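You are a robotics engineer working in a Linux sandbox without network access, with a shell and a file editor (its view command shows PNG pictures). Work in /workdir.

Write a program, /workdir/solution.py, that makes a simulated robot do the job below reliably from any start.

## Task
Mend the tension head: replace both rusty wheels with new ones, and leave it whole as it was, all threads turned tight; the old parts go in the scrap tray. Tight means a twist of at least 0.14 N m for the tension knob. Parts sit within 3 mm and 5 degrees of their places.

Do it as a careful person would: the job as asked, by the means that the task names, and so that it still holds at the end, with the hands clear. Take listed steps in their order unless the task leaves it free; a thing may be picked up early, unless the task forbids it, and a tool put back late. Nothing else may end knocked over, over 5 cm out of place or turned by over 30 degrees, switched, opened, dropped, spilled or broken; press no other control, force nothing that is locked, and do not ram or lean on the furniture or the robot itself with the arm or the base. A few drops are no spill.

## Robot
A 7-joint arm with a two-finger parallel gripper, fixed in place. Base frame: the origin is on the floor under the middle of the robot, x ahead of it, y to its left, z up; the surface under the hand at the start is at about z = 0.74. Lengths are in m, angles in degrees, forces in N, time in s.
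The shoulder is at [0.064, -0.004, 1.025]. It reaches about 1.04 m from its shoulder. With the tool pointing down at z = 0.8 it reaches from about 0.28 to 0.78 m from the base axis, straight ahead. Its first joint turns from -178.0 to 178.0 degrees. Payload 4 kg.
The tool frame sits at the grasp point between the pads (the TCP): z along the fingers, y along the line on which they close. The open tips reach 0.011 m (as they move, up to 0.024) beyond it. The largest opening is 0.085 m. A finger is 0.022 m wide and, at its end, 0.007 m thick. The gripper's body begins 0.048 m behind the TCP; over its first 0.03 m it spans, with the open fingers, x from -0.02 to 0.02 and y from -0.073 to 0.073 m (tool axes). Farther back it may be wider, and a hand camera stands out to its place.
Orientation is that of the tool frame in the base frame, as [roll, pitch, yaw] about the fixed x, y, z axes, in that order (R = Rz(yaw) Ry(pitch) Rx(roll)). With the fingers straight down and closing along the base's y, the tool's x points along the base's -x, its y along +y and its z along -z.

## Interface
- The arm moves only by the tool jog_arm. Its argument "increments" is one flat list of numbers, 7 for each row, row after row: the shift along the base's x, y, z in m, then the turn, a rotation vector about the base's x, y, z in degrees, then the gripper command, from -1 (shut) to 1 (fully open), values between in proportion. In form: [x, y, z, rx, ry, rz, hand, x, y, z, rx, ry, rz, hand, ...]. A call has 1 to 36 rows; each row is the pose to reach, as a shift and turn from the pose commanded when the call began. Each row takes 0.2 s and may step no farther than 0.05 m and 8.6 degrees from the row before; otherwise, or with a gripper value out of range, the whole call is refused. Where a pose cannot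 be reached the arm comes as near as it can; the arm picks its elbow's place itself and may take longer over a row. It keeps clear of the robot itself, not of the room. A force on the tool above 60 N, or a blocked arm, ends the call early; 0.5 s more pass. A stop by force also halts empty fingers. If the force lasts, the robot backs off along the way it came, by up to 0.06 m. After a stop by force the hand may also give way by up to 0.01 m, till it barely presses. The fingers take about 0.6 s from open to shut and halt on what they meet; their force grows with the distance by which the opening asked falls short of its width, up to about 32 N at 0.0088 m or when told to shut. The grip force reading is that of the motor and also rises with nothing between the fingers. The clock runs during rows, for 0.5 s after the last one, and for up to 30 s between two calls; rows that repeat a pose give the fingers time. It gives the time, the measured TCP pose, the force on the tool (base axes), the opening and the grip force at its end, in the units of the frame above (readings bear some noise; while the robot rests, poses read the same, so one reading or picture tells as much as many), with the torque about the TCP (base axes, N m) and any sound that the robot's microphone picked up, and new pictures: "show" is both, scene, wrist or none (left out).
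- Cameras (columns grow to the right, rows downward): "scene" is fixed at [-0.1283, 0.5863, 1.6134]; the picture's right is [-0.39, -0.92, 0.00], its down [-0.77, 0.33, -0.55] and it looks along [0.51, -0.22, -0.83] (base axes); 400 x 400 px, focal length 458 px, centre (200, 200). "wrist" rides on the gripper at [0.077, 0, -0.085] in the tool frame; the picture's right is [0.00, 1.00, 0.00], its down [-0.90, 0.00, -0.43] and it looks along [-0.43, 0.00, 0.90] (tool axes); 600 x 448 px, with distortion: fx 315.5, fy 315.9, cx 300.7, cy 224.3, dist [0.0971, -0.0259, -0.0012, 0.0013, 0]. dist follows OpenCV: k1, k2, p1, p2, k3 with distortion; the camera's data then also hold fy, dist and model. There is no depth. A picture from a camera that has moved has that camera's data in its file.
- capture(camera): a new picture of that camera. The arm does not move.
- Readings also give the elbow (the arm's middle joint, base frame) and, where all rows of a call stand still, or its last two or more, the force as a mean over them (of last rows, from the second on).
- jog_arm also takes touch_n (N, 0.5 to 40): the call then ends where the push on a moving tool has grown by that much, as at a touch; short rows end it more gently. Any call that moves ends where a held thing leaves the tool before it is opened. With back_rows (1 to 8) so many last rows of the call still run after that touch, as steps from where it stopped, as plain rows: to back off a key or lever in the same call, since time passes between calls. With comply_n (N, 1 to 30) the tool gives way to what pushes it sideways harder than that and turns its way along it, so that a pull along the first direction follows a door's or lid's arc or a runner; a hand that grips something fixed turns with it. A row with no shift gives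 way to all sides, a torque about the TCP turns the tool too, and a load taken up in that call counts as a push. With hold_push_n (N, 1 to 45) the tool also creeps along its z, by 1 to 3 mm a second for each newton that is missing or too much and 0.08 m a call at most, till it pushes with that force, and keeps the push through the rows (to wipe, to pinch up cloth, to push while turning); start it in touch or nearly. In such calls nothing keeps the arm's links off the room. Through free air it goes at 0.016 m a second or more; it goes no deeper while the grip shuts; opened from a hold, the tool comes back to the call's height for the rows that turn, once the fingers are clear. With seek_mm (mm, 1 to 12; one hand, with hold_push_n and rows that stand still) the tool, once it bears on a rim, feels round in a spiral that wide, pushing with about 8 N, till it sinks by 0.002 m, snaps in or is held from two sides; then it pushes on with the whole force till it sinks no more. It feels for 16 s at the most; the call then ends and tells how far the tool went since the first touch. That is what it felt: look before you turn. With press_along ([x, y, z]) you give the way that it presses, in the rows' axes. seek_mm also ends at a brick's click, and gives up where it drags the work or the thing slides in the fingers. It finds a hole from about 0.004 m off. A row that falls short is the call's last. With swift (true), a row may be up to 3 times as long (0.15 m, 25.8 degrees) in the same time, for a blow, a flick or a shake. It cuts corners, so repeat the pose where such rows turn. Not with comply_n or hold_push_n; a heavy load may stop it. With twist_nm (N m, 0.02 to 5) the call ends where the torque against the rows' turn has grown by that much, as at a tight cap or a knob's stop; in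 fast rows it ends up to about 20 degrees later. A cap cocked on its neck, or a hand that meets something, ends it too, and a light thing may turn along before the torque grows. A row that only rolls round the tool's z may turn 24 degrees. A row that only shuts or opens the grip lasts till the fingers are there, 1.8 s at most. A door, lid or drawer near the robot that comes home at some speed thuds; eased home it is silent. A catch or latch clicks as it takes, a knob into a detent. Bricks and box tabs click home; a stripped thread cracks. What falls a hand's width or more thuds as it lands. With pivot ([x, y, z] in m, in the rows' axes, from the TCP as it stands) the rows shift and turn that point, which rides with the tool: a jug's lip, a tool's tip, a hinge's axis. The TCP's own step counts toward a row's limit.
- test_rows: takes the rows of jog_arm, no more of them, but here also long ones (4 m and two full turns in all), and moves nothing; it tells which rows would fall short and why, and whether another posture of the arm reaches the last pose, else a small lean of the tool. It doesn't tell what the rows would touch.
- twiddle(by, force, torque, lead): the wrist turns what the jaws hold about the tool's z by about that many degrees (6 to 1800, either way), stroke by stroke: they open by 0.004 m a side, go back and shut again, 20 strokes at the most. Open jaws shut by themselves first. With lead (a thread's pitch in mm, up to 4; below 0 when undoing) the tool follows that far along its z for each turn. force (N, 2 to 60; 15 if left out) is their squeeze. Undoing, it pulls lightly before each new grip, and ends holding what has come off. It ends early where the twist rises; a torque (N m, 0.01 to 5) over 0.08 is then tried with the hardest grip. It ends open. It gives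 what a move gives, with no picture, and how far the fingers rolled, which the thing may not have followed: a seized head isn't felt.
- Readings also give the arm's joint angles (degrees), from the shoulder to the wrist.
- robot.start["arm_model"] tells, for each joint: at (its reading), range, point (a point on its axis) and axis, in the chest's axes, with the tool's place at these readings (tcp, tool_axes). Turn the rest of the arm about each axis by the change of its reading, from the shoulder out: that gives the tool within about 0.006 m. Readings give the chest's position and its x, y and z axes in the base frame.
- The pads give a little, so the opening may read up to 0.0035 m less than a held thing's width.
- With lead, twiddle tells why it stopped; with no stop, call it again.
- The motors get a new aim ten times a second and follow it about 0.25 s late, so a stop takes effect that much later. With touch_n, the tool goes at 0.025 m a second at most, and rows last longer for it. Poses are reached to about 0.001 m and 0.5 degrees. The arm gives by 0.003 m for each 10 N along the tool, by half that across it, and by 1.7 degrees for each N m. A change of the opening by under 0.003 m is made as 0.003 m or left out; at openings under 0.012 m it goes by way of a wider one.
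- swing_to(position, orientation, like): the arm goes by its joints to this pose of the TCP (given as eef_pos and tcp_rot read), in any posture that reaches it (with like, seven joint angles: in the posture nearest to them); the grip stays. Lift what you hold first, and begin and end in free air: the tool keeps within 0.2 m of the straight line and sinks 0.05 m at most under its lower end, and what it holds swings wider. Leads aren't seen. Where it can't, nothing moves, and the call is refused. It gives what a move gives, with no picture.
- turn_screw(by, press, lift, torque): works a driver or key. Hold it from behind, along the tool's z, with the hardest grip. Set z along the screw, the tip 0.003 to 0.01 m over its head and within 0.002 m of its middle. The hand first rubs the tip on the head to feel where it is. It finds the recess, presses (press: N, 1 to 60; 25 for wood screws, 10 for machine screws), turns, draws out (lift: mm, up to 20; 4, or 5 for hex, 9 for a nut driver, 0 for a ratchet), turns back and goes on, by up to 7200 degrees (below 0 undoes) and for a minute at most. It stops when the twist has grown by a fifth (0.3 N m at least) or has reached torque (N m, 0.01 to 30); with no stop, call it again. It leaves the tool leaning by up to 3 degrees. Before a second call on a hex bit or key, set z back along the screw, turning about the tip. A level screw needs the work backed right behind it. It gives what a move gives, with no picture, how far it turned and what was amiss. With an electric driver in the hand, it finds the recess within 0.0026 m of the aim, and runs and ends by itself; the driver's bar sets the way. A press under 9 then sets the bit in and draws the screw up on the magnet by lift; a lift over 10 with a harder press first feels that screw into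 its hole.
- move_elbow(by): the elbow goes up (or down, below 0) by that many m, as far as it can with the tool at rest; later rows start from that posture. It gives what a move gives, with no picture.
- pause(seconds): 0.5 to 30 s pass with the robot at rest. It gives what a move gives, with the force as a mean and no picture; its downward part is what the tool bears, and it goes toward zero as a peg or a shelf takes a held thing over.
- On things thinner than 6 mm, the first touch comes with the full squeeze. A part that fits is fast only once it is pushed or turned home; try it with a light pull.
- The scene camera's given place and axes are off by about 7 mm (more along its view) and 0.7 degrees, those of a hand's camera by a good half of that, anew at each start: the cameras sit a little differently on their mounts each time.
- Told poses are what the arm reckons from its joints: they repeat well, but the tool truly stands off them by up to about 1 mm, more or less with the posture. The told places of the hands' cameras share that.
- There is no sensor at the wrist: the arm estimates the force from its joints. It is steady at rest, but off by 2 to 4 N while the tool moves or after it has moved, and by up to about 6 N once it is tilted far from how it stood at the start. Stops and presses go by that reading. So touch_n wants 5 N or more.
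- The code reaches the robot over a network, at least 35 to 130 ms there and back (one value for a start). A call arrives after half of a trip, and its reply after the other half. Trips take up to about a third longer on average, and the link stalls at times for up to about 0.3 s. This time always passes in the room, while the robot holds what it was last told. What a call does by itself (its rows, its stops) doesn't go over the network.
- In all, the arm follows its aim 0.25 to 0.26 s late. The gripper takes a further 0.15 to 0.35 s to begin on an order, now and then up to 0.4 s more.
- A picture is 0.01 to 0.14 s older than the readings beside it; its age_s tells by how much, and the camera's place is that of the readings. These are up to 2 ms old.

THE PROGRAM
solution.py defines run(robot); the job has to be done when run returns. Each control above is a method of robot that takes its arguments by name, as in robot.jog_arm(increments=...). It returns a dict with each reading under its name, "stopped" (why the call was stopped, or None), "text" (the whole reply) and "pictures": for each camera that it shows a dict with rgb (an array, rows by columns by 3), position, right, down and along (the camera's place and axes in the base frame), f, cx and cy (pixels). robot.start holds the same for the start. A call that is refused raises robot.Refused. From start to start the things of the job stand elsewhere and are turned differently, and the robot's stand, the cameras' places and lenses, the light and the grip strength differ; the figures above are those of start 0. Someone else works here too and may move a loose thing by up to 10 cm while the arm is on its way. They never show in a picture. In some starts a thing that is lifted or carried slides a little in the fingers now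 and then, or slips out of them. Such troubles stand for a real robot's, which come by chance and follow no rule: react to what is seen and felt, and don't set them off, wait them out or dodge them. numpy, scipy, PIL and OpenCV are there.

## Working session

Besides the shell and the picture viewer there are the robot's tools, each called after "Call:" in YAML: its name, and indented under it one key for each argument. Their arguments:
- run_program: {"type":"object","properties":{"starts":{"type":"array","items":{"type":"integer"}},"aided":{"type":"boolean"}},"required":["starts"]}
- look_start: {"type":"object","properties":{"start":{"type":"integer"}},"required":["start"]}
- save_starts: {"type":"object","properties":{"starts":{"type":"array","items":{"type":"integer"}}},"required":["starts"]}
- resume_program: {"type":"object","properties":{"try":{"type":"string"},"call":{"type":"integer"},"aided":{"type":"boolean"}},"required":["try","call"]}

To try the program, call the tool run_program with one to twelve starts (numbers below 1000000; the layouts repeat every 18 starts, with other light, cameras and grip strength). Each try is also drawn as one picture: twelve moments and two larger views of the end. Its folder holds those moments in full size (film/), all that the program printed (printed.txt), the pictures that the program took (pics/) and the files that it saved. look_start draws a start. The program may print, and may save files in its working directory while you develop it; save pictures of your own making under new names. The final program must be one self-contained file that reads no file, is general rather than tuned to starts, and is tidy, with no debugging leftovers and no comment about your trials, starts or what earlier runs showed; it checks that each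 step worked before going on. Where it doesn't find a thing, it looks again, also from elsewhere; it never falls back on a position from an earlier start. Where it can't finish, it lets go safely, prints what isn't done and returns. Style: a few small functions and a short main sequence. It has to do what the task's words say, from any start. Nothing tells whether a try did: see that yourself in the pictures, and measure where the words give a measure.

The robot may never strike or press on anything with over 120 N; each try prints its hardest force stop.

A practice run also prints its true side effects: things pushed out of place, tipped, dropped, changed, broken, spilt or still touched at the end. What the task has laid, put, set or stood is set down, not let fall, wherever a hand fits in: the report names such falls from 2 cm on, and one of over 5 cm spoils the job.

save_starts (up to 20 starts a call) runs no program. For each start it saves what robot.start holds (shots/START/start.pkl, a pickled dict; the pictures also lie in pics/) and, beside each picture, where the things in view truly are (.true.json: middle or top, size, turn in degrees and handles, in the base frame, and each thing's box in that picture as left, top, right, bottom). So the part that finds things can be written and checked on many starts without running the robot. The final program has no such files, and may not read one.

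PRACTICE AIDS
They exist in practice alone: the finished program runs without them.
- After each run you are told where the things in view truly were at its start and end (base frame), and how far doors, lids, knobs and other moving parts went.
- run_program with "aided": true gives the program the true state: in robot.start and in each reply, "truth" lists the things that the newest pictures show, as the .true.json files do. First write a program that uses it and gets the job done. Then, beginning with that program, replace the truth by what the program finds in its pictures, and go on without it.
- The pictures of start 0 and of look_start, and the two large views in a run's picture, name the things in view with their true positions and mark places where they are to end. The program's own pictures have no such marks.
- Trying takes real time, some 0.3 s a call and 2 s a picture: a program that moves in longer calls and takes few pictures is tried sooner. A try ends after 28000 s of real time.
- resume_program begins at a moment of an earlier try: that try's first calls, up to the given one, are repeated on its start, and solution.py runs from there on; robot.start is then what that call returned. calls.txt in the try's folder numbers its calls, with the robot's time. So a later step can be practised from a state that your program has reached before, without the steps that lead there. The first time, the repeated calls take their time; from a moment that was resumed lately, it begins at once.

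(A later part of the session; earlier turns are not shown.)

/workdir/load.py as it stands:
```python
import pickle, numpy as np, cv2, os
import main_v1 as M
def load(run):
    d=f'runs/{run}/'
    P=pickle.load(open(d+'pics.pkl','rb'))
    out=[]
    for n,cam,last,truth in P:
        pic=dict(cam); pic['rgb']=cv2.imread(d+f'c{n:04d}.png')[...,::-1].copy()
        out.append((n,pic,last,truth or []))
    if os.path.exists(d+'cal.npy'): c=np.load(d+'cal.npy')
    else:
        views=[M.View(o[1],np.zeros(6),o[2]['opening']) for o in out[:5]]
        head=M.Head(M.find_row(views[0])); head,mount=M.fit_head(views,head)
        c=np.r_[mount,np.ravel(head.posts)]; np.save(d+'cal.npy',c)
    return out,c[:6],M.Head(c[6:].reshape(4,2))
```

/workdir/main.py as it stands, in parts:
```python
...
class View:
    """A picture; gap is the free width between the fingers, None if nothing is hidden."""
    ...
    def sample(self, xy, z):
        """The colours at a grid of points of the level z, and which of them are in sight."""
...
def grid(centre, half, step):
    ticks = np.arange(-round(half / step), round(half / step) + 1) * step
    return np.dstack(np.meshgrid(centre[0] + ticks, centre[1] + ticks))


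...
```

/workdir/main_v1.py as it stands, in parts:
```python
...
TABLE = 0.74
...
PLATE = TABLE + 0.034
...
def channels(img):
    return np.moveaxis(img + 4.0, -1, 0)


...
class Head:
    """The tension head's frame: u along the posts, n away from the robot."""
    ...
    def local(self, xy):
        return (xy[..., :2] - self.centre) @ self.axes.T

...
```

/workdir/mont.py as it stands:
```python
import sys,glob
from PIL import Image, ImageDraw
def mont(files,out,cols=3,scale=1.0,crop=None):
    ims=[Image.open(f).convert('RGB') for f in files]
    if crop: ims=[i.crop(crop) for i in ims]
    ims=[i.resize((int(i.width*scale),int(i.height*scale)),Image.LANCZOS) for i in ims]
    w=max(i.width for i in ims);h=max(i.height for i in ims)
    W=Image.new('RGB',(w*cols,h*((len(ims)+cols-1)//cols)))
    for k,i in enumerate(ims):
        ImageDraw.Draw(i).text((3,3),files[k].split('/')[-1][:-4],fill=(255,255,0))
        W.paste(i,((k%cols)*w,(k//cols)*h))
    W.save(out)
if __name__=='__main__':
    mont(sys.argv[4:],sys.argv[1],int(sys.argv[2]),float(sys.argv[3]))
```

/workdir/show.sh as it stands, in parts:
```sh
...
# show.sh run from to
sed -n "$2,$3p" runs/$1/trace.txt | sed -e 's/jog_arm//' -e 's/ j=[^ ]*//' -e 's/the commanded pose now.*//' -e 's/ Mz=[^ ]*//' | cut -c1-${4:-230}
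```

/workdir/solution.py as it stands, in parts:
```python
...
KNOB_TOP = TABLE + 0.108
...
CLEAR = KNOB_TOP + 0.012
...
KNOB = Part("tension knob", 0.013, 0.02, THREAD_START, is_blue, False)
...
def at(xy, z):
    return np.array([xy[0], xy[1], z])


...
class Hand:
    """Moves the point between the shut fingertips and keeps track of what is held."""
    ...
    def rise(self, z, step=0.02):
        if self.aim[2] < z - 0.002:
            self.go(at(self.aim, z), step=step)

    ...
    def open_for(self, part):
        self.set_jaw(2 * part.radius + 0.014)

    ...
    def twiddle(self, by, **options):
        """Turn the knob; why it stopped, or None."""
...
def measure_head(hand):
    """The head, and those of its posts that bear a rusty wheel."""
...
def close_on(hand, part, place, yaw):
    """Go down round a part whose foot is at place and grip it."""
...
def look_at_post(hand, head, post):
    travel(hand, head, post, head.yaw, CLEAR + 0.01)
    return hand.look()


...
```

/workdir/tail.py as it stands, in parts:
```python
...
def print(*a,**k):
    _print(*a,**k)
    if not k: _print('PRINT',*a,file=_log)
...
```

```bash
cd /workdir && grep -n "> tighten" runs/011_start2/trace.txt; n=$(grep -n "> tighten" runs/011_start2/trace.txt | head -1 | cut -d: -f1); sed -n "$((n-14)),$((n+36))p" runs/011_start2/trace.txt | sed -e 's/jog_arm//' -e 's/ j=[^ ]*//' -e 's/the commanded pose now.*//' | cut -c1-330; ls runs/011_start2 | grep -v '^c0' 
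```

```text
306:> tighten [0.2935, 0.5807]
624:> tighten [0.3898, 0.4848]
   #168  t=455.6 p=[0.2081, 0.5069, 0.7658] r=[-179.7, -0.1, 135.4] F=[-0.3, -1.5, 1.2] Mz=0.17 w=0.0255
< close_on None
   #169  t=456.9 p=[0.2086, 0.5069, 0.8047] r=[-179.7, -0.1, 135.4] F=[-0.6, 1.5, 0.0] Mz=-0.21 w=0.0255
< pick_up None
   #170  t=458.4 p=[0.2086, 0.5065, 0.8835] r=[180.0, 0.0, 135.4] F=[-1.6, -1.4, 1.7] Mz=-0.16 w=0.0255
   #171  t=459.8 p=[0.2937, 0.5808, 0.8837] r=[179.9, 0.0, 135.4] F=[-1.8, -0.7, 1.2] Mz=-0.01 w=0.0255
> offset_of_load
   #172 capture tension knob[0.294, 0.581, 0.868]y-44.0t0
< offset_of_load [-0.0015, -0.0006]
> slide_on [0.2935, 0.5807]
   #173  t=461.0 p=[0.2935, 0.581, 0.8736] r=[179.8, 0.0, 135.4] F=[-0.5, -0.2, 1.8] Mz=0.08 w=0.0255
   #174 {'touch_n': 6} t=463.3 p=[0.2942, 0.5811, 0.8604] r=[179.9, -0.1, 135.4] F=[0.8, -1.1, 2.1] Mz=0.05 w=0.0255 stopped in row 8: the force on the tool changed by as much as was asked; 
< slide_on True
< put_on None
> tighten [0.2935, 0.5807]
   #175 twiddle{'by': 720, 'lead': np.float64(1.0), 'force': 20, 'torque': 0.25} t=513.3 p=[0.2946, 0.5809, 0.8583] r=[-180.0, 0.2, -44.6] F=[-1.5, -1.0, 2.7] Mz=-0.09 w=0.0388 fingers rolled: 720.0 strokes: 5
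   #176  t=514.0 p=[0.2946, 0.5809, 0.8583] r=[-180.0, 0.2, -44.6] F=[-1.6, -1.0, 2.7] Mz=-0.09 w=0.0388
   #177  t=514.8 p=[0.2937, 0.5805, 0.8581] r=[-180.0, 0.2, -44.6] F=[-2.0, -1.1, 1.9] Mz=-0.11 w=0.0388
   #178 twiddle{'by': 720, 'lead': np.float64(1.0), 'force': 20, 'torque': 0.25} t=573.6 p=[0.2937, 0.5818, 0.8561] r=[-179.9, 0.4, -44.8] F=[1.2, -2.3, 1.0] Mz=-0.03 w=0.0388 fingers rolled: 720.0 strokes: 5
   #179  t=574.4 p=[0.2938, 0.5818, 0.8561] r=[-179.9, 0.4, -44.8] F=[1.3, -2.4, 1.0] Mz=-0.04 w=0.0388
   #180  t=575.1 p=[0.2933, 0.5805, 0.8561] r=[179.9, -0.1, -44.8] F=[0.7, -1.5, 3.8] Mz=0.03 w=0.0388
   #181 twiddle{'by': 720, 'lead': np.float64(1.0), 'force': 20, 'torque': 0.25} t=641.2 p=[0.2938, 0.5815, 0.8556] r=[179.5, 0.2, -7.4] F=[-1.3, 1.7, 1.3] Mz=0.1 w=0.0388 fingers rolled: 680.0 strokes: 6 stopped: the twist at the wrist rose to the torque asked for
   #182  t=642.0 p=[0.2938, 0.5814, 0.8555] r=[179.5, 0.2, -7.4] F=[-1.3, 1.6, 1.1] Mz=0.09 w=0.0388
   #183  t=646.3 p=[0.2935, 0.581, 0.8555] r=[180.0, -0.2, 135.3] F=[-1.8, -0.2, 1.9] Mz=-0.06 w=0.0388
> twist_felt
   #184  t=647.2 p=[0.2934, 0.5811, 0.8556] r=[180.0, -0.2, 135.2] F=[-1.7, -0.1, 2.0] Mz=-0.05 w=0.0388
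   #185  t=648.2 p=[0.2934, 0.5811, 0.8557] r=[180.0, -0.2, 135.2] F=[-1.7, -0.1, 2.0] Mz=-0.04 w=0.0388
   #186  t=649.1 p=[0.2934, 0.5811, 0.8556] r=[180.0, -0.2, 135.2] F=[-1.9, -0.2, 1.9] Mz=-0.05 w=0.0388
   #187  t=650.3 p=[0.294, 0.5817, 0.8558] r=[179.8, -0.2, 135.2] F=[-1.0, 1.0, 2.0] Mz=-0.03 w=0.0258
   #188  t=651.4 p=[0.294, 0.5817, 0.8558] r=[179.8, -0.2, 134.2] F=[0.7, 2.8, 1.8] Mz=0.2 w=0.0258
   #189  t=652.6 p=[0.294, 0.5817, 0.8558] r=[179.8, -0.3, 132.9] F=[0.4, 2.4, 1.1] Mz=0.11 w=0.0258
   #190  t=653.7 p=[0.294, 0.5817, 0.8558] r=[179.8, -0.4, 132.3] F=[2.1, 2.2, 0.4] Mz=0.62 w=0.0258
   #191  t=655.3 p=[0.294, 0.5817, 0.8557] r=[179.8, -0.4, 132.4] F=[0.6, -2.1, 0.4] Mz=-0.05 w=0.0401
< twist_felt 0.6667
< tighten 0.6667
   #192  t=656.3 p=[0.2934, 0.5806, 0.8836] r=[-179.7, 0.0, 131.4] F=[-0.1, -0.2, 0.4] Mz=-0.06 w=0.0401
   #193  t=657.0 p=[0.2933, 0.5802, 0.8949] r=[-179.7, 0.0, 131.0] F=[-2.0, 0.3, 1.4] Mz=-0.19 w=0.0401
   #194  t=657.8 p=[0.2935, 0.5805, 0.8936] r=[179.8, 0.1, 134.9] F=[-1.1, -0.4, -0.1] Mz=-0.09 w=0.0401
   #195 capture
> sits_on tension knob [0.2935, 0.5807] 0.828 0.0015
< sits_on [0.2933, 0.5808]
PRINT wheel replaced; its knob bears a twist of 0.67 N m
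< mend None
> mend [0.3906, 0.4846]
   #196  t=659.2 p=[0.2161, 0.5019, 0.8945] r=[179.9, 0.0, 134.8] F=[-2.3, 1.0, 0.8] Mz=-0.06 w=0.0401
   #197  t=660.7 p=[0.3128, 0.406, 0.894] r=[-179.9, -0.2, 135.4] F=[-3.0, 0.7, 0.9] Mz=-0.09 w=0.0401
   #198  t=662.1 p=[0.3904, 0.4846, 0.8932] r=[-179.6, -0.1, 135.4] F=[-0.2, 0.1, 2.9] Mz=-0.07 w=0.0401
   #199 capture
> sits_on tension knob [0.3906, 0.4846] 0.828
< sits_on [0.3898, 0.4848]
> take_off tension knob [0.3898, 0.4848]
cal.npy
calls.txt
film
film.png
pics
pics.pkl
printed.txt
solution.py
trace.txt
```

```bash
cd /workdir && n=$(grep -n "> unscrew" runs/011_start2/trace.txt | head -1 | cut -d: -f1); sed -n "$((n-3)),$((n+48))p" runs/011_start2/trace.txt | sed -e 's/jog_arm//' -e 's/ j=[^ ]*//' -e 's/the commanded pose now.*//' -e 's/ Mz=[^ ]*//' | cut -c1-260; grep -h twiddle runs/01[01]_*/trace.txt | sed -e 's/.* j=[^ ]*//' -e 's/the commanded pose now.*//' | sed -e 's/[-0-9.]\+/N/g' | sort | uniq -c | sort -rn | cut -c1-300
```

```text
> sits_on tension knob [0.2935, 0.5807] 0.834 0.006
< sits_on [0.2904, 0.5842]
> lift_off tension knob [0.2935, 0.5807]
> unscrew [0.2935, 0.5807]
   #19  t=22.7 p=[0.2938, 0.5813, 0.8938] r=[-180.0, -0.3, 135.5] F=[0.3, 1.4, 1.8] w=0.0401
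> close_on tension knob [0.2935, 0.5807, 0.828] 135.3804
   #20  t=23.5 p=[0.2933, 0.5806, 0.8803] r=[-179.9, 0.1, 135.5] F=[2.1, -0.5, 2.5] w=0.0401
   #21 {'touch_n': 6} t=26.2 p=[0.2936, 0.5801, 0.8537] r=[-179.8, 0.2, 135.5] F=[-0.7, -1.0, 4.4] w=0.0401
   #22  t=27.6 p=[0.2945, 0.5812, 0.8543] r=[180.0, 0.1, 135.5] F=[0.4, 0.4, 2.7] w=0.0255
< close_on None
   #23 twiddle{'by': -720, 'lead': np.float64(-1.0), 'force': 60} t=94.5 p=[0.2943, 0.5808, 0.8565] r=[179.7, -0.3, -114.3] F=[0.1, -1.3, 1.5] w=0.0388 fingers rolled: -651.0 strokes: 6
   #24  t=95.2 p=[0.2931, 0.58, 0.8565] r=[-179.9, 0.1, -114.3] F=[0.2, 0.0, 1.8] w=0.0388
   #25 twiddle{'by': -720, 'lead': np.float64(-1.0), 'force': 60} t=169.1 p=[0.2944, 0.5812, 0.8593] r=[179.7, -0.3, -114.1] F=[-0.7, -0.8, 1.5] w=0.0388 fingers rolled: -720.0 strokes: 5
   #26  t=169.8 p=[0.2934, 0.581, 0.8595] r=[180.0, 0.1, -114.1] F=[-0.6, 1.0, 1.3] w=0.0388
   #27 twiddle{'by': -720, 'lead': np.float64(-1.0), 'force': 60} t=243.7 p=[0.2944, 0.5816, 0.8621] r=[-180.0, 0.1, -114.3] F=[-0.2, -0.6, 1.1] w=0.0388 fingers rolled: -720.0 strokes: 5
   #28  t=244.4 p=[0.2938, 0.5811, 0.8601] r=[-180.0, 0.1, -114.3] F=[-0.3, -0.8, 1.7] w=0.0388
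   #29 twiddle{'by': -720, 'lead': np.float64(-1.0), 'force': 60} t=264.3 p=[0.2944, 0.5809, 0.8646] r=[179.9, 0.1, -114.4] F=[-0.6, 0.1, 1.8] w=0.0255 fingers rolled: -180.0 strokes: 2 stopped: it has come off its thread and is still held
< unscrew None
   #30  t=265.2 p=[0.2941, 0.5807, 0.8749] r=[179.9, 0.1, -114.4] F=[-1.3, -0.7, -0.1] w=0.0255
   #31  t=266.0 p=[0.2944, 0.5803, 0.8847] r=[179.9, 0.1, -114.4] F=[-0.3, -0.6, 1.5] w=0.0255
< lift_off None
> park
   #32  t=269.4 p=[0.2169, 0.5025, 0.8842] r=[180.0, 0.1, 135.5] F=[0.3, -0.8, 0.8] w=0.0255
   #33 capture tension knob[0.218, 0.503, 0.869]y-44.0t0
   #34  t=270.8 p=[0.209, 0.5078, 0.8086] r=[180.0, 0.1, 135.7] F=[0.4, -0.9, 0.8] w=0.0255
> set_down [0.2085, 0.5079, 0.74] 135.3804
   #35  t=271.9 p=[0.208, 0.508, 0.78] r=[-179.9, 0.1, 135.7] F=[-1.0, -0.6, 1.1] w=0.0255
   #36 {'touch_n': 6} t=274.3 p=[0.2082, 0.5078, 0.7657] r=[-179.9, 0.1, 135.7] F=[0.0, 1.7, 2.5] w=0.0255 stopped in row 9: the force on the tool changed by as much as was asked; 
   #37  t=275.5 p=[0.2082, 0.5078, 0.7656] r=[-179.9, 0.1, 135.7] F=[0.0, 1.9, 2.1] w=0.0401
   #38  t=276.6 p=[0.2083, 0.508, 0.8142] r=[179.8, -0.3, 135.4] F=[0.8, -1.4, -0.5] w=0.0401
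< set_down [0.2082, 0.5077, 0.74]
< park [0.2082, 0.5077, 0.74]
< take_off [0.2082, 0.5077, 0.74]
> take_off spring barrel [0.2935, 0.5807]
   #39  t=277.6 p=[0.2085, 0.5072, 0.8942] r=[179.8, -0.3, 135.4] F=[0.1, -1.1, -1.3] w=0.0401
   #40  t=278.9 p=[0.2937, 0.5811, 0.8933] r=[-179.9, -0.3, 135.4] F=[-2.2, -1.5, 2.0] w=0.0401
   #41 capture tension knob[0.209, 0.508, 0.75]y-44.0t0
> sits_on spring barrel [0.2935, 0.5807] 0.808 0.006
< sits_on [0.293, 0.5812]
> lift_off spring barrel [0.2935, 0.5807]
   #42  t=280.1 p=[0.2935, 0.5811, 0.8935] r=[-179.9, 0.2, 135.4] F=[-1.4, -1.0, 0.9] w=0.0326
> close_on spring barrel [0.2935, 0.5807, 0.808] 135.3804
   #43  t=281.3 p=[0.2936, 0.5806, 0.8597] r=[-179.8, 0.2, 135.4] F=[0.4, 1.4, 2.4] w=0.0326
   #44 {'touch_n': 6} t=284.0 p=[0.2934, 0.5811, 0.8337] r=[-179.8, 0.2, 135.4] F=[-0.5, 0.9, 1.9] w=0.0326
   #45  t=285.2 p=[0.2938, 0.5811, 0.834] r=[180.0, -0.3, 135.4] F=[-0.2, 1.9, 1.4] w=0.0187
< close_on None
   #46  t=287.4 p=[0.2934, 0.5809, 0.8742] r=[180.0, -0.3, 135.4] F=[-0.7, 1.0, 0.6] w=0.0187
   #47  t=288.1 p=[0.2939, 0.5806, 0.8839] r=[180.0, -0.1, 135.4] F=[-0.1, -0.4, 0.9] w=0.0187
< lift_off None
> park
   #48  t=289.4 p=[0.2161, 0.5013, 0.8841] r=[179.9, 0.2, 135.4] F=[0.4, -0.2, 1.7] w=0.0187
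   #49 capture spring barrel[0.217, 0.501, 0.868]y-45.0t1
    146  fingers rolled: N strokes: N
     30  fingers rolled: N strokes: N stopped: it has come off its thread and is still held
     27  fingers rolled: N strokes: N stopped: the twist at the wrist rose to the torque asked for
```

```bash
cd /workdir && cat t3.py | head -60; cat t4.py | head -60; python3 - <<'E'
from load import *
import cv2
ims=[]
for run in ('012_start0','012_start1','012_start8'):
    out,mount,head=load(run)
    print(run,len(out),[o[0] for o in out])
E
grep -h "PRINT" runs/012_*/trace.txt; grep -h "left the\|leaves\|no longer\|slipped" runs/01[01]_*/trace.txt | cut -c1-260 | head
```

```text
from vis_new import *
import pickle,glob
for run in sorted(glob.glob('runs/01[01]_*')):
    n,cam,last,truth=pickle.load(open(run+'/pics.pkl','rb'))[0]
    pic=dict(cam); pic['rgb']=cv2.imread(run+f'/c{n:04d}.png')[...,::-1].copy()
    view=View(pic,np.zeros(6),last['opening'])
    step=0.002
    xy = grid(SHOULDER, 0.9, step)
    img, seen = view.sample(xy, KNOB_TOP - 0.006)
    r, g, b = channels(img)
    blue = np.clip((b - np.maximum(g, r)) / (b + g + 22) / 0.12 - 1, 0, 1) * seen
    score = disc_mean(blue, 0.012 / step) - disc_mean(blue, 0.034 / step)
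    pk=peaks(score, xy, 0.35)
    print(run[5:],find_row(view) is not None,len(pk),[round(float(s),2) for s,p in pk[:5]],[img[tuple(((p-xy[0,0])/step).round().astype(int)[::-1])].astype(int).tolist() for s,p in pk[:2]])
from vis_new import *
import pickle,glob,json,sys
def find_row2(view,lo=0.13,w=0.05):
    step, pitch = 0.002, POSTS[1] - POSTS[0]
    xy = grid(SHOULDER, 0.9, step)
    img, seen = view.sample(xy, KNOB_TOP - 0.006)
    r, g, b = channels(img)
    blue = np.clip(((b - np.maximum(g, r)) / (b + g + 22) - lo) / w, 0, 1) * seen
    score = disc_mean(blue, 0.012 / step) - disc_mean(blue, 0.034 / step)
    spots = [place for _, place in peaks(score, xy, 0.35)[:30]]
    rows=[]
    for i, a in enumerate(spots):
        for c in spots[:i]:
            span = np.linalg.norm(c - a)
            gaps = round(span / pitch)
            if not 1 <= gaps <= 3 or abs(span - gaps * pitch) > 0.008:
                continue
            for first in range(4 - gaps):
                row = (a + c) / 2 + np.outer(np.arange(4) - first - gaps / 2, (c - a) / span * pitch)
                rows.append((ndimage.map_coordinates(score, ((row - xy[0, 0]) / step).T[::-1], order=1).mean(),row))
    return sorted(rows,key=lambda r:-r[0])
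cent={}
S=sorted(int(p[6:]) for p in glob.glob('shots/*'))
for s in S:
    k=[t['centre'][:2] for c in ('scene','wrist') for t in (lambda j:j if isinstance(j,list) else j.get('things',j))(json.load(open(f'shots/{s}/pics/000_{c}.true.json'))) if t['name']=='tension knob']
    k=np.unique(np.array(k),axis=0)
    if len(k)==4: cent[s%18]=k.mean(0)
res=[];cols=[]
for s in S:
    st=pickle.load(open(f'shots/{s}/start.pkl','rb'))
    for cam in ('scene','wrist'):
        v=View(st['pictures'][cam],gap=None if cam=='scene' else 0.085)
        o=[]
        for lo,w in ((0.12,0.12),(0.13,0.05),(0.11,0.08)):
            rows=find_row2(v,lo,w)
            good=max([f for f,r in rows if np.linalg.norm(r.mean(0)-cent[s%18])<0.035],default=0)
            bad=max([f for f,r in rows if np.linalg.norm(r.mean(0)-cent[s%18])>0.1],default=0)
            shift=max([f for f,r in rows if .035<np.linalg.norm(r.mean(0)-cent[s%18])<0.1],default=0)
            o+=[good,bad,shift]
        res.append((s,cam,o))
        if o[3]>0.6:
            row=max([x for x in find_row2(v) if np.linalg.norm(x[1].mean(0)-cent[s%18])<0.035],key=lambda x:x[0])[1]
            c=np.median([np.median(v.sample(grid(p,0.004,0.001),KNOB_TOP-0.006)[0].reshape(-1,3),0) for p in row],0)+4
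            cols.append((s,cam,c,c[2]/c[1],c[2]/c[0]))
A=np.array([o for s,c,o in res if c=='scene']); print('scene good min',np.round(np.sort(A,0)[:3,::3],2).T,'bad max',A[:,1::3].max(0).round(2),'margin shift',(A[:,::3]-A[:,2::3]).min(0).round(2))
A=np.array([o for s,c,o in res if c=='wrist']); print('wrist bad max',A[:,1::3].max(0).round(2), 'shift wins',[(s,np.round(o[3:6],2)) for s,c,o in res if c=='wrist' and o[5]>max(o[3],0.58)])
for c in sorted(cols,key=lambda c:c[3])[:6]+sorted(cols,key=lambda c:c[2][2])[:3]: print(c)
012_start0 54 [2, 4, 6, 9, 11, 14, 38, 40, 42, 44, 46, 49, 62, 64, 66, 68, 70, 73, 77, 91, 93, 95, 97, 99, 102, 115, 117, 119, 121, 123, 126, 129, 144, 146, 148, 150, 152, 155, 158, 173, 175, 177, 179, 181, 184, 190, 193, 197, 211, 213, 215, 217, 219, 222]
012_start1 53 [2, 4, 6, 9, 11, 16, 40, 42, 44, 46, 48, 51, 64, 66, 68, 70, 72, 75, 79, 93, 95, 97, 99, 101, 104, 116, 118, 120, 122, 124, 127, 130, 145, 147, 149, 151, 153, 156, 159, 174, 176, 178, 180, 182, 185, 191, 194, 208, 210, 212, 214, 216, 219]
012_start8 65 [2, 4, 6, 9, 11, 14, 38, 40, 42, 44, 46, 49, 62, 64, 66, 68, 70, 73, 77, 91, 93, 95, 97, 99, 102, 114, 116, 118, 120, 122, 125, 128, 143, 145, 147, 149, 151, 154, 157, 172, 174, 176, 178, 180, 183, 196, 198, 200, 202, 204, 207, 213, 216, 229, 231, 233, 235, 237, 240, 253, 255, 257, 259, 261, 264]
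PRINT tension knob ([0.157, 0.469, 0.753], 90) [0.141 0.481]
PRINT tension knob ([0.149, 0.473, 0.75], 180) [0.141 0.481]
PRINT spring barrel ([0.203, 0.424, 0.75], 90) [0.191 0.431]
PRINT spring barrel None [0.191 0.431]
PRINT pressure disc None [0.241 0.382]
PRINT rusty wheel None [0.29  0.333]
PRINT new wheel None [0.34  0.284]
PRINT tension knob ([0.219, 0.609, 0.753], 90) [0.211 0.623]
PRINT tension knob ([0.214, 0.62, 0.75], 180) [0.211 0.623]
PRINT spring barrel ([0.269, 0.561, 0.75], 90) [0.26  0.574]
PRINT spring barrel None [0.26  0.574]
PRINT pressure disc None [0.31  0.524]
PRINT rusty wheel None [0.36  0.475]
PRINT new wheel None [0.409 0.426]
PRINT tension knob ([0.229, 0.399, 0.753], 90) [0.213 0.409]
PRINT tension knob ([0.218, 0.404, 0.75], 180) [0.213 0.409]
PRINT spring barrel ([0.274, 0.352, 0.75], 90) [0.262 0.36 ]
PRINT spring barrel None [0.262 0.36 ]
PRINT pressure disc None [0.312 0.31 ]
PRINT rusty wheel ([0.354, 0.269, 0.745], 0) [0.361 0.261]
PRINT rusty wheel ([0.353, 0.268, 0.745], 0) [0.361 0.261]
PRINT new wheel ([0.404, 0.218, 0.745], 0) [0.411 0.211]
PRINT new wheel ([0.404, 0.218, 0.745], 0) [0.411 0.211]
   #271 jog_arm t=1020.3 p=[0.2038, 0.5643, 0.8837] r=[180.0, 0.2, 135.0] F=[-0.6, 0.1, 1.2] Mz=0.09 w=0.0 j=68.8,42.4 stopped in row 3: the held thing left the tool; the commanded pose is now the measured one
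< discard RAISED Slipped('the rusty wheel slipped out')
PRINT the rusty wheel slipped out; trying again
   #118 jog_arm{'touch_n': 6} t=398.6 p=[0.2894, 0.5784, 0.8591] r=[-178.9, 0.1, 135.2] F=[-0.8, -4.5, 1.5] Mz=-0.02 w=0.0199 j=57.3,52.6 stopped in row 7: the held thing left the tool; the commanded pose is now the measured one
< slide_on RAISED Slipped('the new wheel slipped out')
PRINT the new wheel slipped out; trying again
   #88 jog_arm t=351.8 p=[0.2344, 0.4884, 0.8842] r=[-179.9, -0.3, 134.8] F=[-0.1, 0.0, -0.2] Mz=0.2 w=0.0 j=84.5,46.2 stopped in row 5: the held thing left the tool; the commanded pose is now the measured one
< discard RAISED Slipped('the rusty wheel slipped out')
PRINT the rusty wheel slipped out; trying again
   #150 jog_arm t=437.4 p=[0.3694, 0.4485, 0.8611] r=[177.5, -0.1, 135.1] F=[1.0, -2.3, -1.0] Mz=0.11 w=0.0 j=83.0,58.5 stopped in row 4: the held thing left the tool; the commanded pose is now the measured one
```

```bash
cd /workdir && python3 - <<'E'
from load import *
import cv2
rows=[]
for run,ns,c in (('012_start0',(91,93,95,97,99),(0.203,0.424)),('012_start1',(93,95,97,99,101),(0.269,0.561)),('012_start8',(91,93,95,97,99),(0.274,0.352))):
    out,mount,head=load(run)
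    r=[]
    for n,pic,last,truth in out:
        if n in ns:
            img,seen=M.View(pic,mount,last['opening']).sample(M.grid(c,0.03,0.00025),0.7495)
            r.append(img.astype(np.uint8)[::-1,:,::-1])
    rows.append(np.hstack(r))
cv2.imwrite('m.png',np.vstack(rows))
E
```

```text
(no output)
```

View /workdir/m.png

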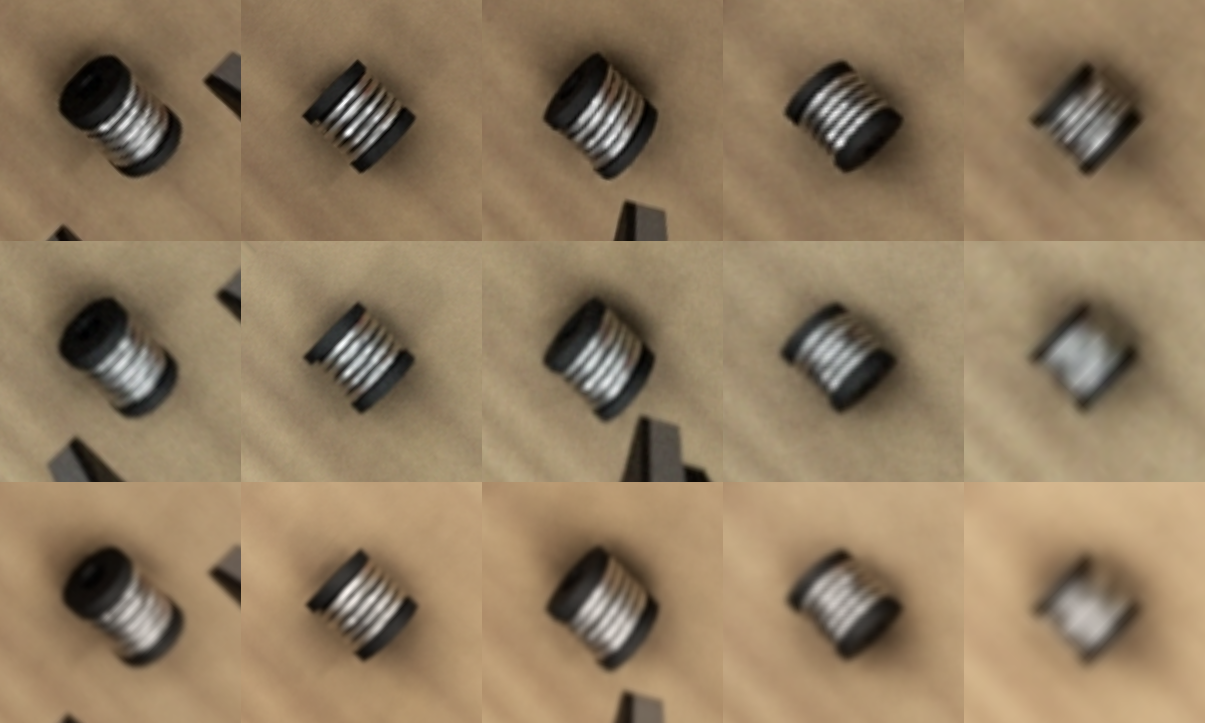

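```bash
cd /workdir && cat > t6.py <<'E'
from main_v1 import *
import pickle,glob,json
cent={}
S=sorted(int(p[6:]) for p in glob.glob('shots/*'))
def things(s,c):
    j=json.load(open(f'shots/{s}/pics/000_{c}.true.json')); return j if isinstance(j,list) else j.get('things',j)
for s in S:
    k=np.unique(np.array([t['centre'][:2] for c in ('scene','wrist') for t in things(s,c) if t['name']=='tension knob']),axis=0)
    if len(k)==4: cent[s%18]=k
R=[]
for s in S:
    st=pickle.load(open(f'shots/{s}/start.pkl','rb')); head=Head(cent[s%18])
    v=View(st['pictures']['wrist'],gap=0.085)
    xy=grid(head.centre,0.3,0.003); u,n=np.moveaxis(head.local(xy),-1,0)
    img,seen=v.sample(xy,TABLE); m=seen&(abs(u)<0.15)&(n<-0.09)&(n>-0.17)
    img2,seen2=v.sample(xy,PLATE); m2=seen2&(abs(u)<0.13)&(abs(abs(n)-0.034)<0.004)
    if m.sum()<100: continue
    r,g,b=channels(cv2.blur(img,(2,2))[m]); h=(g-b)/np.maximum(r-b,1)
    pl=np.median(img2[m2],0)+4 if m2.sum()>30 else np.full(3,np.nan)
    R.append((s,*np.percentile(r/b,[2,50,98]),*np.percentile(h,[2,50,98]),np.percentile(g,2),pl[0]/pl[2]))
R=np.array(R); np.set_printoptions(precision=2,suppress=True,linewidth=150)
print(len(R)); print(np.nanmin(R,0)); print(np.nanmedian(R,0)); print(np.nanmax(R,0))
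print(R[np.argsort(R[:,2])[:5]]); print(R[np.argsort(-R[:,2])[:3]]); print(R[np.argsort(R[:,5])[[0,1,2,-3,-2,-1]]])
E
python3 t6.py
```

```text
78
[  0.     0.41   1.01   1.03 -45.69   0.5    0.52  62.59   0.78]
[120.5    1.36   1.4    1.45   0.56   0.61   0.64 141.25   1.07]
[159.     1.71   1.76   1.81   3.4   12.22  14.45 217.73   1.25]
[[124.     0.99   1.01   1.03   3.4   12.22  14.45 149.38   0.78]
 [139.     0.41   1.17   1.21 -45.69   0.74   0.83  66.24   0.93]
 [153.     1.16   1.19   1.22   0.73   0.83   0.89 158.63   0.95]
 [148.     1.18   1.22   1.25   0.63   0.69   0.73 140.83   1.  ]
 [144.     1.19   1.23   1.26   0.55   0.6    0.63 158.12    nan]]
[[134.     1.71   1.76   1.81   0.52   0.56   0.58 144.91   1.25]
 [141.     1.55   1.6    1.67   0.54   0.58   0.6  131.05   1.17]
 [138.     1.56   1.59   1.63   0.49   0.53   0.57 106.25   1.16]]
[[137.     1.4    1.42   1.46   0.46   0.5    0.52 124.85   1.09]
 [136.     1.38   1.4    1.44   0.47   0.51   0.54 133.24   1.08]
 [138.     1.56   1.59   1.63   0.49   0.53   0.57 106.25   1.16]
 [155.     1.21   1.25   1.29   0.71   0.77   0.82 140.37   1.  ]
 [153.     1.16   1.19   1.22   0.73   0.83   0.89 158.63   0.95]
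 [124.     0.99   1.01   1.03   3.4   12.22  14.45 149.38   0.78]]
```

```bash
cd /workdir && cat >> t6.py <<'E'
print(R[np.argsort(R[:,7])[[0,1,2,3,-3,-2,-1]]])
E
python3 t6.py | tail -7; python3 mont.py m.png 3 0.7 shots/124/pics/000_wrist.png shots/134/pics/000_wrist.png shots/139/pics/000_wrist.png shots/153/pics/000_wrist.png shots/8/pics/000_wrist.png shots/138/pics/000_wrist.png
```

```text
[[157.     0.49   1.43   1.48 -32.7    0.61   0.66  62.59   1.09]
 [104.     0.44   1.32   1.36 -43.26   0.69   0.73  63.06   1.02]
 [139.     0.41   1.17   1.21 -45.69   0.74   0.83  66.24   0.93]
 [158.     0.53   1.44   1.48 -34.11   0.57   0.6   68.31   1.08]
 [145.     1.3    1.34   1.39   0.62   0.68   0.71 188.06   1.01]
 [118.     1.28   1.32   1.36   0.63   0.66   0.67 190.48   1.08]
 [116.     1.25   1.31   1.35   0.59   0.63   0.72 217.73   1.  ]]
```

View /workdir/m.png

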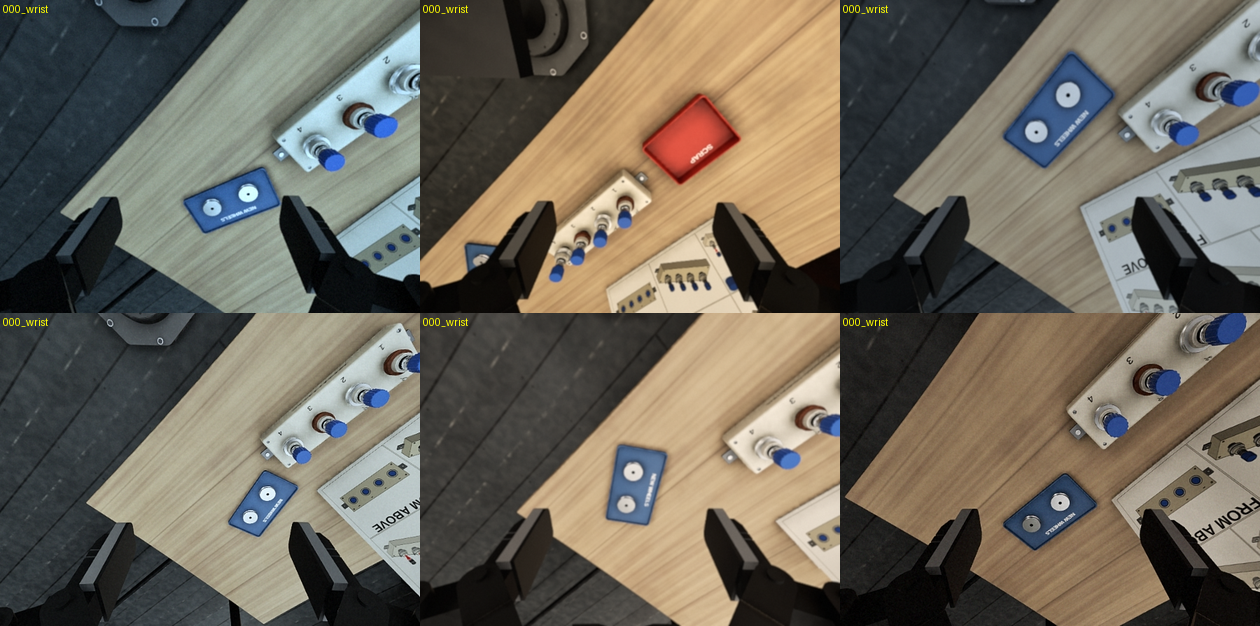

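```bash
cd /workdir && cat > exp2.py <<'E'


def run(robot):
    hand = Hand(robot)
    head, rusty = measure_head(hand)
    post = head.posts[1]
    look_at_post(hand, head, post)
    hand.open_for(KNOB)
    close_on(hand, KNOB, at(post, KNOB_TOP - KNOB.height), head.yaw)
    def knob():
        r = robot.capture(camera="wrist")
        return [(t['centre'], t.get('yaw')) for t in r['truth'] if t['name'] == 'tension knob' and np.linalg.norm(np.array(t['centre'][:2]) - post) < 0.01]
    def tw(by, **k):
        hand.twiddle(by, **k)
        t = hand.reply['text'].split('\n')
        print(by, k, [l[:140] for l in t if l.startswith(('fingers', 'stopped', 'sound')) or 'twist' in l or 'crack' in l], 'Mz', hand.reply['moment'][2], knob())
    print(knob())
    tw(-90, force=60)
    for T in (0.15, 0.25, 0.4, 0.6, 0.9):
        tw(200, force=20, torque=T)
    hand.open_for(KNOB)
    hand.rise(CLEAR)
E
cat main_v1.py exp2.py tail.py > solution.py
```

```text
(no output)
```

Call:
run_program:
  starts: [0,134,116]
  aided: true

```text
start 0: the program ran to its end; ended at 116 s after 33 calls; force stops 0; side effects: none; picture: runs/016_start0/film.png
truly, at the start (base frame, m): tension wheel middle [0.588, 0.211, 0.749], turned -148.0 degrees; pressure disc middle [0.331, 0.475, 0.803], turned -45.0 degrees; spring barrel middle [0.331, 0.475, 0.818], turned -45.0 degrees; tension wheel middle [0.379, 0.427, 0.793], turned -45.0 degrees; pressure disc middle [0.379, 0.427, 0.803], turned -45.0 degrees; spring barrel middle [0.379, 0.427, 0.818], turned -45.0 degrees; tension wheel middle [0.631, 0.144, 0.749], turned -148.0 degrees; pressure disc middle [0.427, 0.379, 0.803], turned -45.0 degrees; spring barrel middle [0.427, 0.379, 0.818], turned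 -45.0 degrees; tension wheel middle [0.475, 0.331, 0.793], turned -45.0 degrees; pressure disc middle [0.475, 0.331, 0.803], turned -45.0 degrees; spring barrel middle [0.475, 0.331, 0.818], turned -45.0 degrees; tension knob middle [0.331, 0.475, 0.838], turned -45.0 degrees; tension knob middle [0.379, 0.427, 0.838], turned -45.0 degrees; tension knob middle [0.427, 0.379, 0.838], turned -45.0 degrees; tension knob middle [0.475, 0.331, 0.838], turned -45.0 degrees
truly, at the end (base frame, m): tension wheel middle [0.588, 0.211, 0.749], turned -148.0 degrees; pressure disc middle [0.331, 0.475, 0.803], turned -45.0 degrees; spring barrel middle [0.331, 0.475, 0.818], turned -45.0 degrees; tension wheel middle [0.379, 0.427, 0.793], turned -45.0 degrees; pressure disc middle [0.379, 0.427, 0.803], turned -45.0 degrees; spring barrel middle [0.379, 0.427, 0.818], turned -45.0 degrees; tension wheel middle [0.631, 0.144, 0.749], turned -148.0 degrees; pressure disc middle [0.427, 0.379, 0.803], turned -45.0 degrees; spring barrel middle [0.427, 0.379, 0.818], turned -45.0 degrees; tension wheel middle [0.475, 0.331, 0.793], turned -45.0 degrees; pressure disc middle [0.475, 0.331, 0.803], turned -45.0 degrees; spring barrel middle [0.475, 0.331, 0.818], turned -45.0 degrees; tension knob middle [0.331, 0.475, 0.838], turned -45.0 degrees; tension knob middle [0.379, 0.427, 0.838], turned -45.0 degrees; tension knob middle [0.427, 0.379, 0.838], turned -45.0 degrees; tension knob middle [0.475, 0.331, 0.838], turned -45.0 degrees
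[([0.379, 0.427, 0.838], -45.0)]
-90 {'force': 60} ['fingers rolled: -90.0'] Mz -0.02 [([0.379, 0.427, 0.839], 45.0)]
200 {'force': 20, 'torque': 0.15} ['fingers rolled: 71.0', 'stopped: the twist at the wrist rose to the torque asked for'] Mz -0.07 [([0.379, 0.427, 0.839], -34.0)]
200 {'force': 20, 'torque': 0.25} ['fingers rolled: 1.0', 'stopped: the twist at the wrist rose to the torque asked for'] Mz -0.09 [([0.379, 0.427, 0.839], -44.0)]
200 {'force': 20, 'torque': 0.4} ['fingers rolled: 2.0', 'stopped: the twist at the wrist rose to the torque asked for'] Mz -0.02 [([0.379, 0.427, 0.838], -45.0)]
200 {'force': 20, 'torque': 0.6} ['fingers rolled: 200.0'] Mz -0.03 [([0.379, 0.427, 0.838], -45.0)]
200 {'force': 20, 'torque': 0.9} ['fingers rolled: 200.0'] Mz -0.05 [([0.379, 0.427, 0.838], -45.0)]

start 134: the program ran to its end; ended at 123 s after 33 calls; force stops 0; side effects: none; picture: runs/016_start134/film.png
truly, at the start (base frame, m): tension wheel middle [0.609, 0.038, 0.749], turned -100.0 degrees; pressure disc middle [0.402, 0.405, 0.803], turned -45.0 degrees; spring barrel middle [0.402, 0.405, 0.818], turned -45.0 degrees; tension wheel middle [0.45, 0.356, 0.793], turned -45.0 degrees; pressure disc middle [0.45, 0.356, 0.803], turned -45.0 degrees; spring barrel middle [0.45, 0.356, 0.818], turned -45.0 degrees; tension wheel middle [0.688, 0.024, 0.749], turned -100.0 degrees; pressure disc middle [0.498, 0.308, 0.803], turned -45.0 degrees; spring barrel middle [0.498, 0.308, 0.818], turned -45.0 degrees; tension wheel middle [0.546, 0.26, 0.793], turned -45.0 degrees; pressure disc middle [0.546, 0.26, 0.803], turned -45.0 degrees; spring barrel middle [0.546, 0.26, 0.818], turned -45.0 degrees; tension knob middle [0.402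, 0.405, 0.838], turned -45.0 degrees; tension knob middle [0.45, 0.356, 0.838], turned -45.0 degrees; tension knob middle [0.498, 0.308, 0.838], turned -45.0 degrees; tension knob middle [0.546, 0.26, 0.838], turned -45.0 degrees
truly, at the end (base frame, m): tension wheel middle [0.609, 0.038, 0.749], turned -100.0 degrees; pressure disc middle [0.402, 0.405, 0.803], turned -45.0 degrees; spring barrel middle [0.402, 0.405, 0.818], turned -45.0 degrees; tension wheel middle [0.45, 0.356, 0.793], turned -45.0 degrees; pressure disc middle [0.45, 0.356, 0.803], turned -45.0 degrees; spring barrel middle [0.45, 0.356, 0.818], turned -45.0 degrees; tension wheel middle [0.688, 0.024, 0.749], turned -100.0 degrees; pressure disc middle [0.498, 0.308, 0.803], turned -45.0 degrees; tension wheel middle [0.546, 0.26, 0.793], turned -45.0 degrees; tension knob middle [0.402, 0.405, 0.838], turned -45.0 degrees; tension knob middle [0.45, 0.356, 0.839], turned -45.0 degrees; tension knob middle [0.498, 0.308, 0.838], turned -45.0 degrees; tension knob middle [0.546, 0.26, 0.838], turned -45.0 degrees; rusty wheel middle [0.402, 0.405, 0.793], turned -45.0 degrees; rusty wheel middle [0.498, 0.308, 0.793], turned -45.0 degrees; tension scrap top [0.276, 0.53, 0.744], turned -45.0 degrees
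[([0.45, 0.356, 0.838], -45.0)]
-90 {'force': 60} ['fingers rolled: -90.0'] Mz 0.09 [([0.45, 0.356, 0.839], 45.0)]
200 {'force': 20, 'torque': 0.15} ['fingers rolled: 71.0', 'stopped: the twist at the wrist rose to the torque asked for'] Mz 0.1 [([0.45, 0.356, 0.839], -35.0)]
200 {'force': 20, 'torque': 0.25} ['fingers rolled: 1.0', 'stopped: the twist at the wrist rose to the torque asked for'] Mz -0.01 [([0.45, 0.356, 0.839], -44.0)]
200 {'force': 20, 'torque': 0.4} ['fingers rolled: 1.0', 'stopped: the twist at the wrist rose to the torque asked for'] Mz 0.17 [([0.45, 0.356, 0.838], -45.0)]
200 {'force': 20, 'torque': 0.6} ['fingers rolled: 200.0'] Mz 0.03 [([0.45, 0.356, 0.838], -45.0)]
200 {'force': 20, 'torque': 0.9} ['fingers rolled: 159.0', 'stopped: it turns too hard, or the strokes slip, at about 0.68 N m'] Mz 0.04 [([0.45, 0.356, 0.839], -45.0)]

start 116: the program ran to its end; ended at 127 s after 33 calls; force stops 0; side effects: none; picture: runs/016_start116/film.png
truly, at the start (base frame, m): tension wheel middle [0.609, 0.038, 0.749], turned -100.0 degrees; pressure disc middle [0.402, 0.405, 0.803], turned -45.0 degrees; tension wheel middle [0.45, 0.356, 0.793], turned -45.0 degrees; pressure disc middle [0.45, 0.356, 0.803], turned -45.0 degrees; spring barrel middle [0.45, 0.356, 0.818], turned -45.0 degrees; tension wheel middle [0.688, 0.024, 0.749], turned -100.0 degrees; pressure disc middle [0.498, 0.308, 0.803], turned -45.0 degrees; spring barrel middle [0.498, 0.308, 0.818], turned -45.0 degrees; tension wheel middle [0.546, 0.26, 0.793], turned -45.0 degrees; pressure disc middle [0.546, 0.26, 0.803], turned -45.0 degrees; spring barrel middle [0.546, 0.26, 0.818], turned -45.0 degrees; tension knob middle [0.402, 0.405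, 0.838], turned -45.0 degrees; tension knob middle [0.45, 0.356, 0.838], turned -45.0 degrees; tension knob middle [0.498, 0.308, 0.838], turned -45.0 degrees; tension knob middle [0.546, 0.26, 0.838], turned -45.0 degrees; rusty wheel middle [0.402, 0.405, 0.793], turned -45.0 degrees
truly, at the end (base frame, m): tension wheel middle [0.609, 0.038, 0.749], turned -100.0 degrees; pressure disc middle [0.402, 0.405, 0.803], turned -45.0 degrees; spring barrel middle [0.402, 0.405, 0.818], turned -45.0 degrees; tension wheel middle [0.45, 0.356, 0.793], turned -45.0 degrees; pressure disc middle [0.45, 0.356, 0.803], turned -45.0 degrees; spring barrel middle [0.45, 0.356, 0.818], turned -45.0 degrees; tension wheel middle [0.688, 0.024, 0.749], turned -100.0 degrees; pressure disc middle [0.498, 0.308, 0.803], turned -45.0 degrees; spring barrel middle [0.498, 0.308, 0.818], turned -45.0 degrees; tension wheel middle [0.546, 0.26, 0.793], turned -45.0 degrees; pressure disc middle [0.546, 0.26, 0.803], turned -45.0 degrees; spring barrel middle [0.546, 0.26, 0.818], turned -45.0 degrees; tension knob middle [0.402, 0.405, 0.838], turned -45.0 degrees; tension knob middle [0.45, 0.356, 0.839], turned -45.0 degrees; tension knob middle [0.498, 0.308, 0.838], turned -45.0 degrees; tension knob middle [0.546, 0.26, 0.838], turned -45.0 degrees
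[([0.45, 0.356, 0.838], -45.0)]
-90 {'force': 60} ['fingers rolled: -90.0'] Mz -0.07 [([0.45, 0.356, 0.839], 45.0)]
200 {'force': 20, 'torque': 0.15} ['fingers rolled: 71.0', 'stopped: the twist at the wrist rose to the torque asked for'] Mz 0.01 [([0.45, 0.356, 0.839], -35.0)]
200 {'force': 20, 'torque': 0.25} ['fingers rolled: 1.0', 'stopped: the twist at the wrist rose to the torque asked for'] Mz 0.12 [([0.45, 0.356, 0.839], -44.0)]
200 {'force': 20, 'torque': 0.4} ['fingers rolled: 2.0', 'stopped: the twist at the wrist rose to the torque asked for'] Mz 0.11 [([0.45, 0.356, 0.838], -45.0)]
200 {'force': 20, 'torque': 0.6} ['fingers rolled: 200.0'] Mz 0.21 [([0.45, 0.356, 0.838], -45.0)]
200 {'force': 20, 'torque': 0.9} ['fingers rolled: 131.0', 'stopped: it turns too hard, or the strokes slip, at about 0.66 N m'] Mz 0.14 [([0.45, 0.356, 0.839], -45.0)]
```

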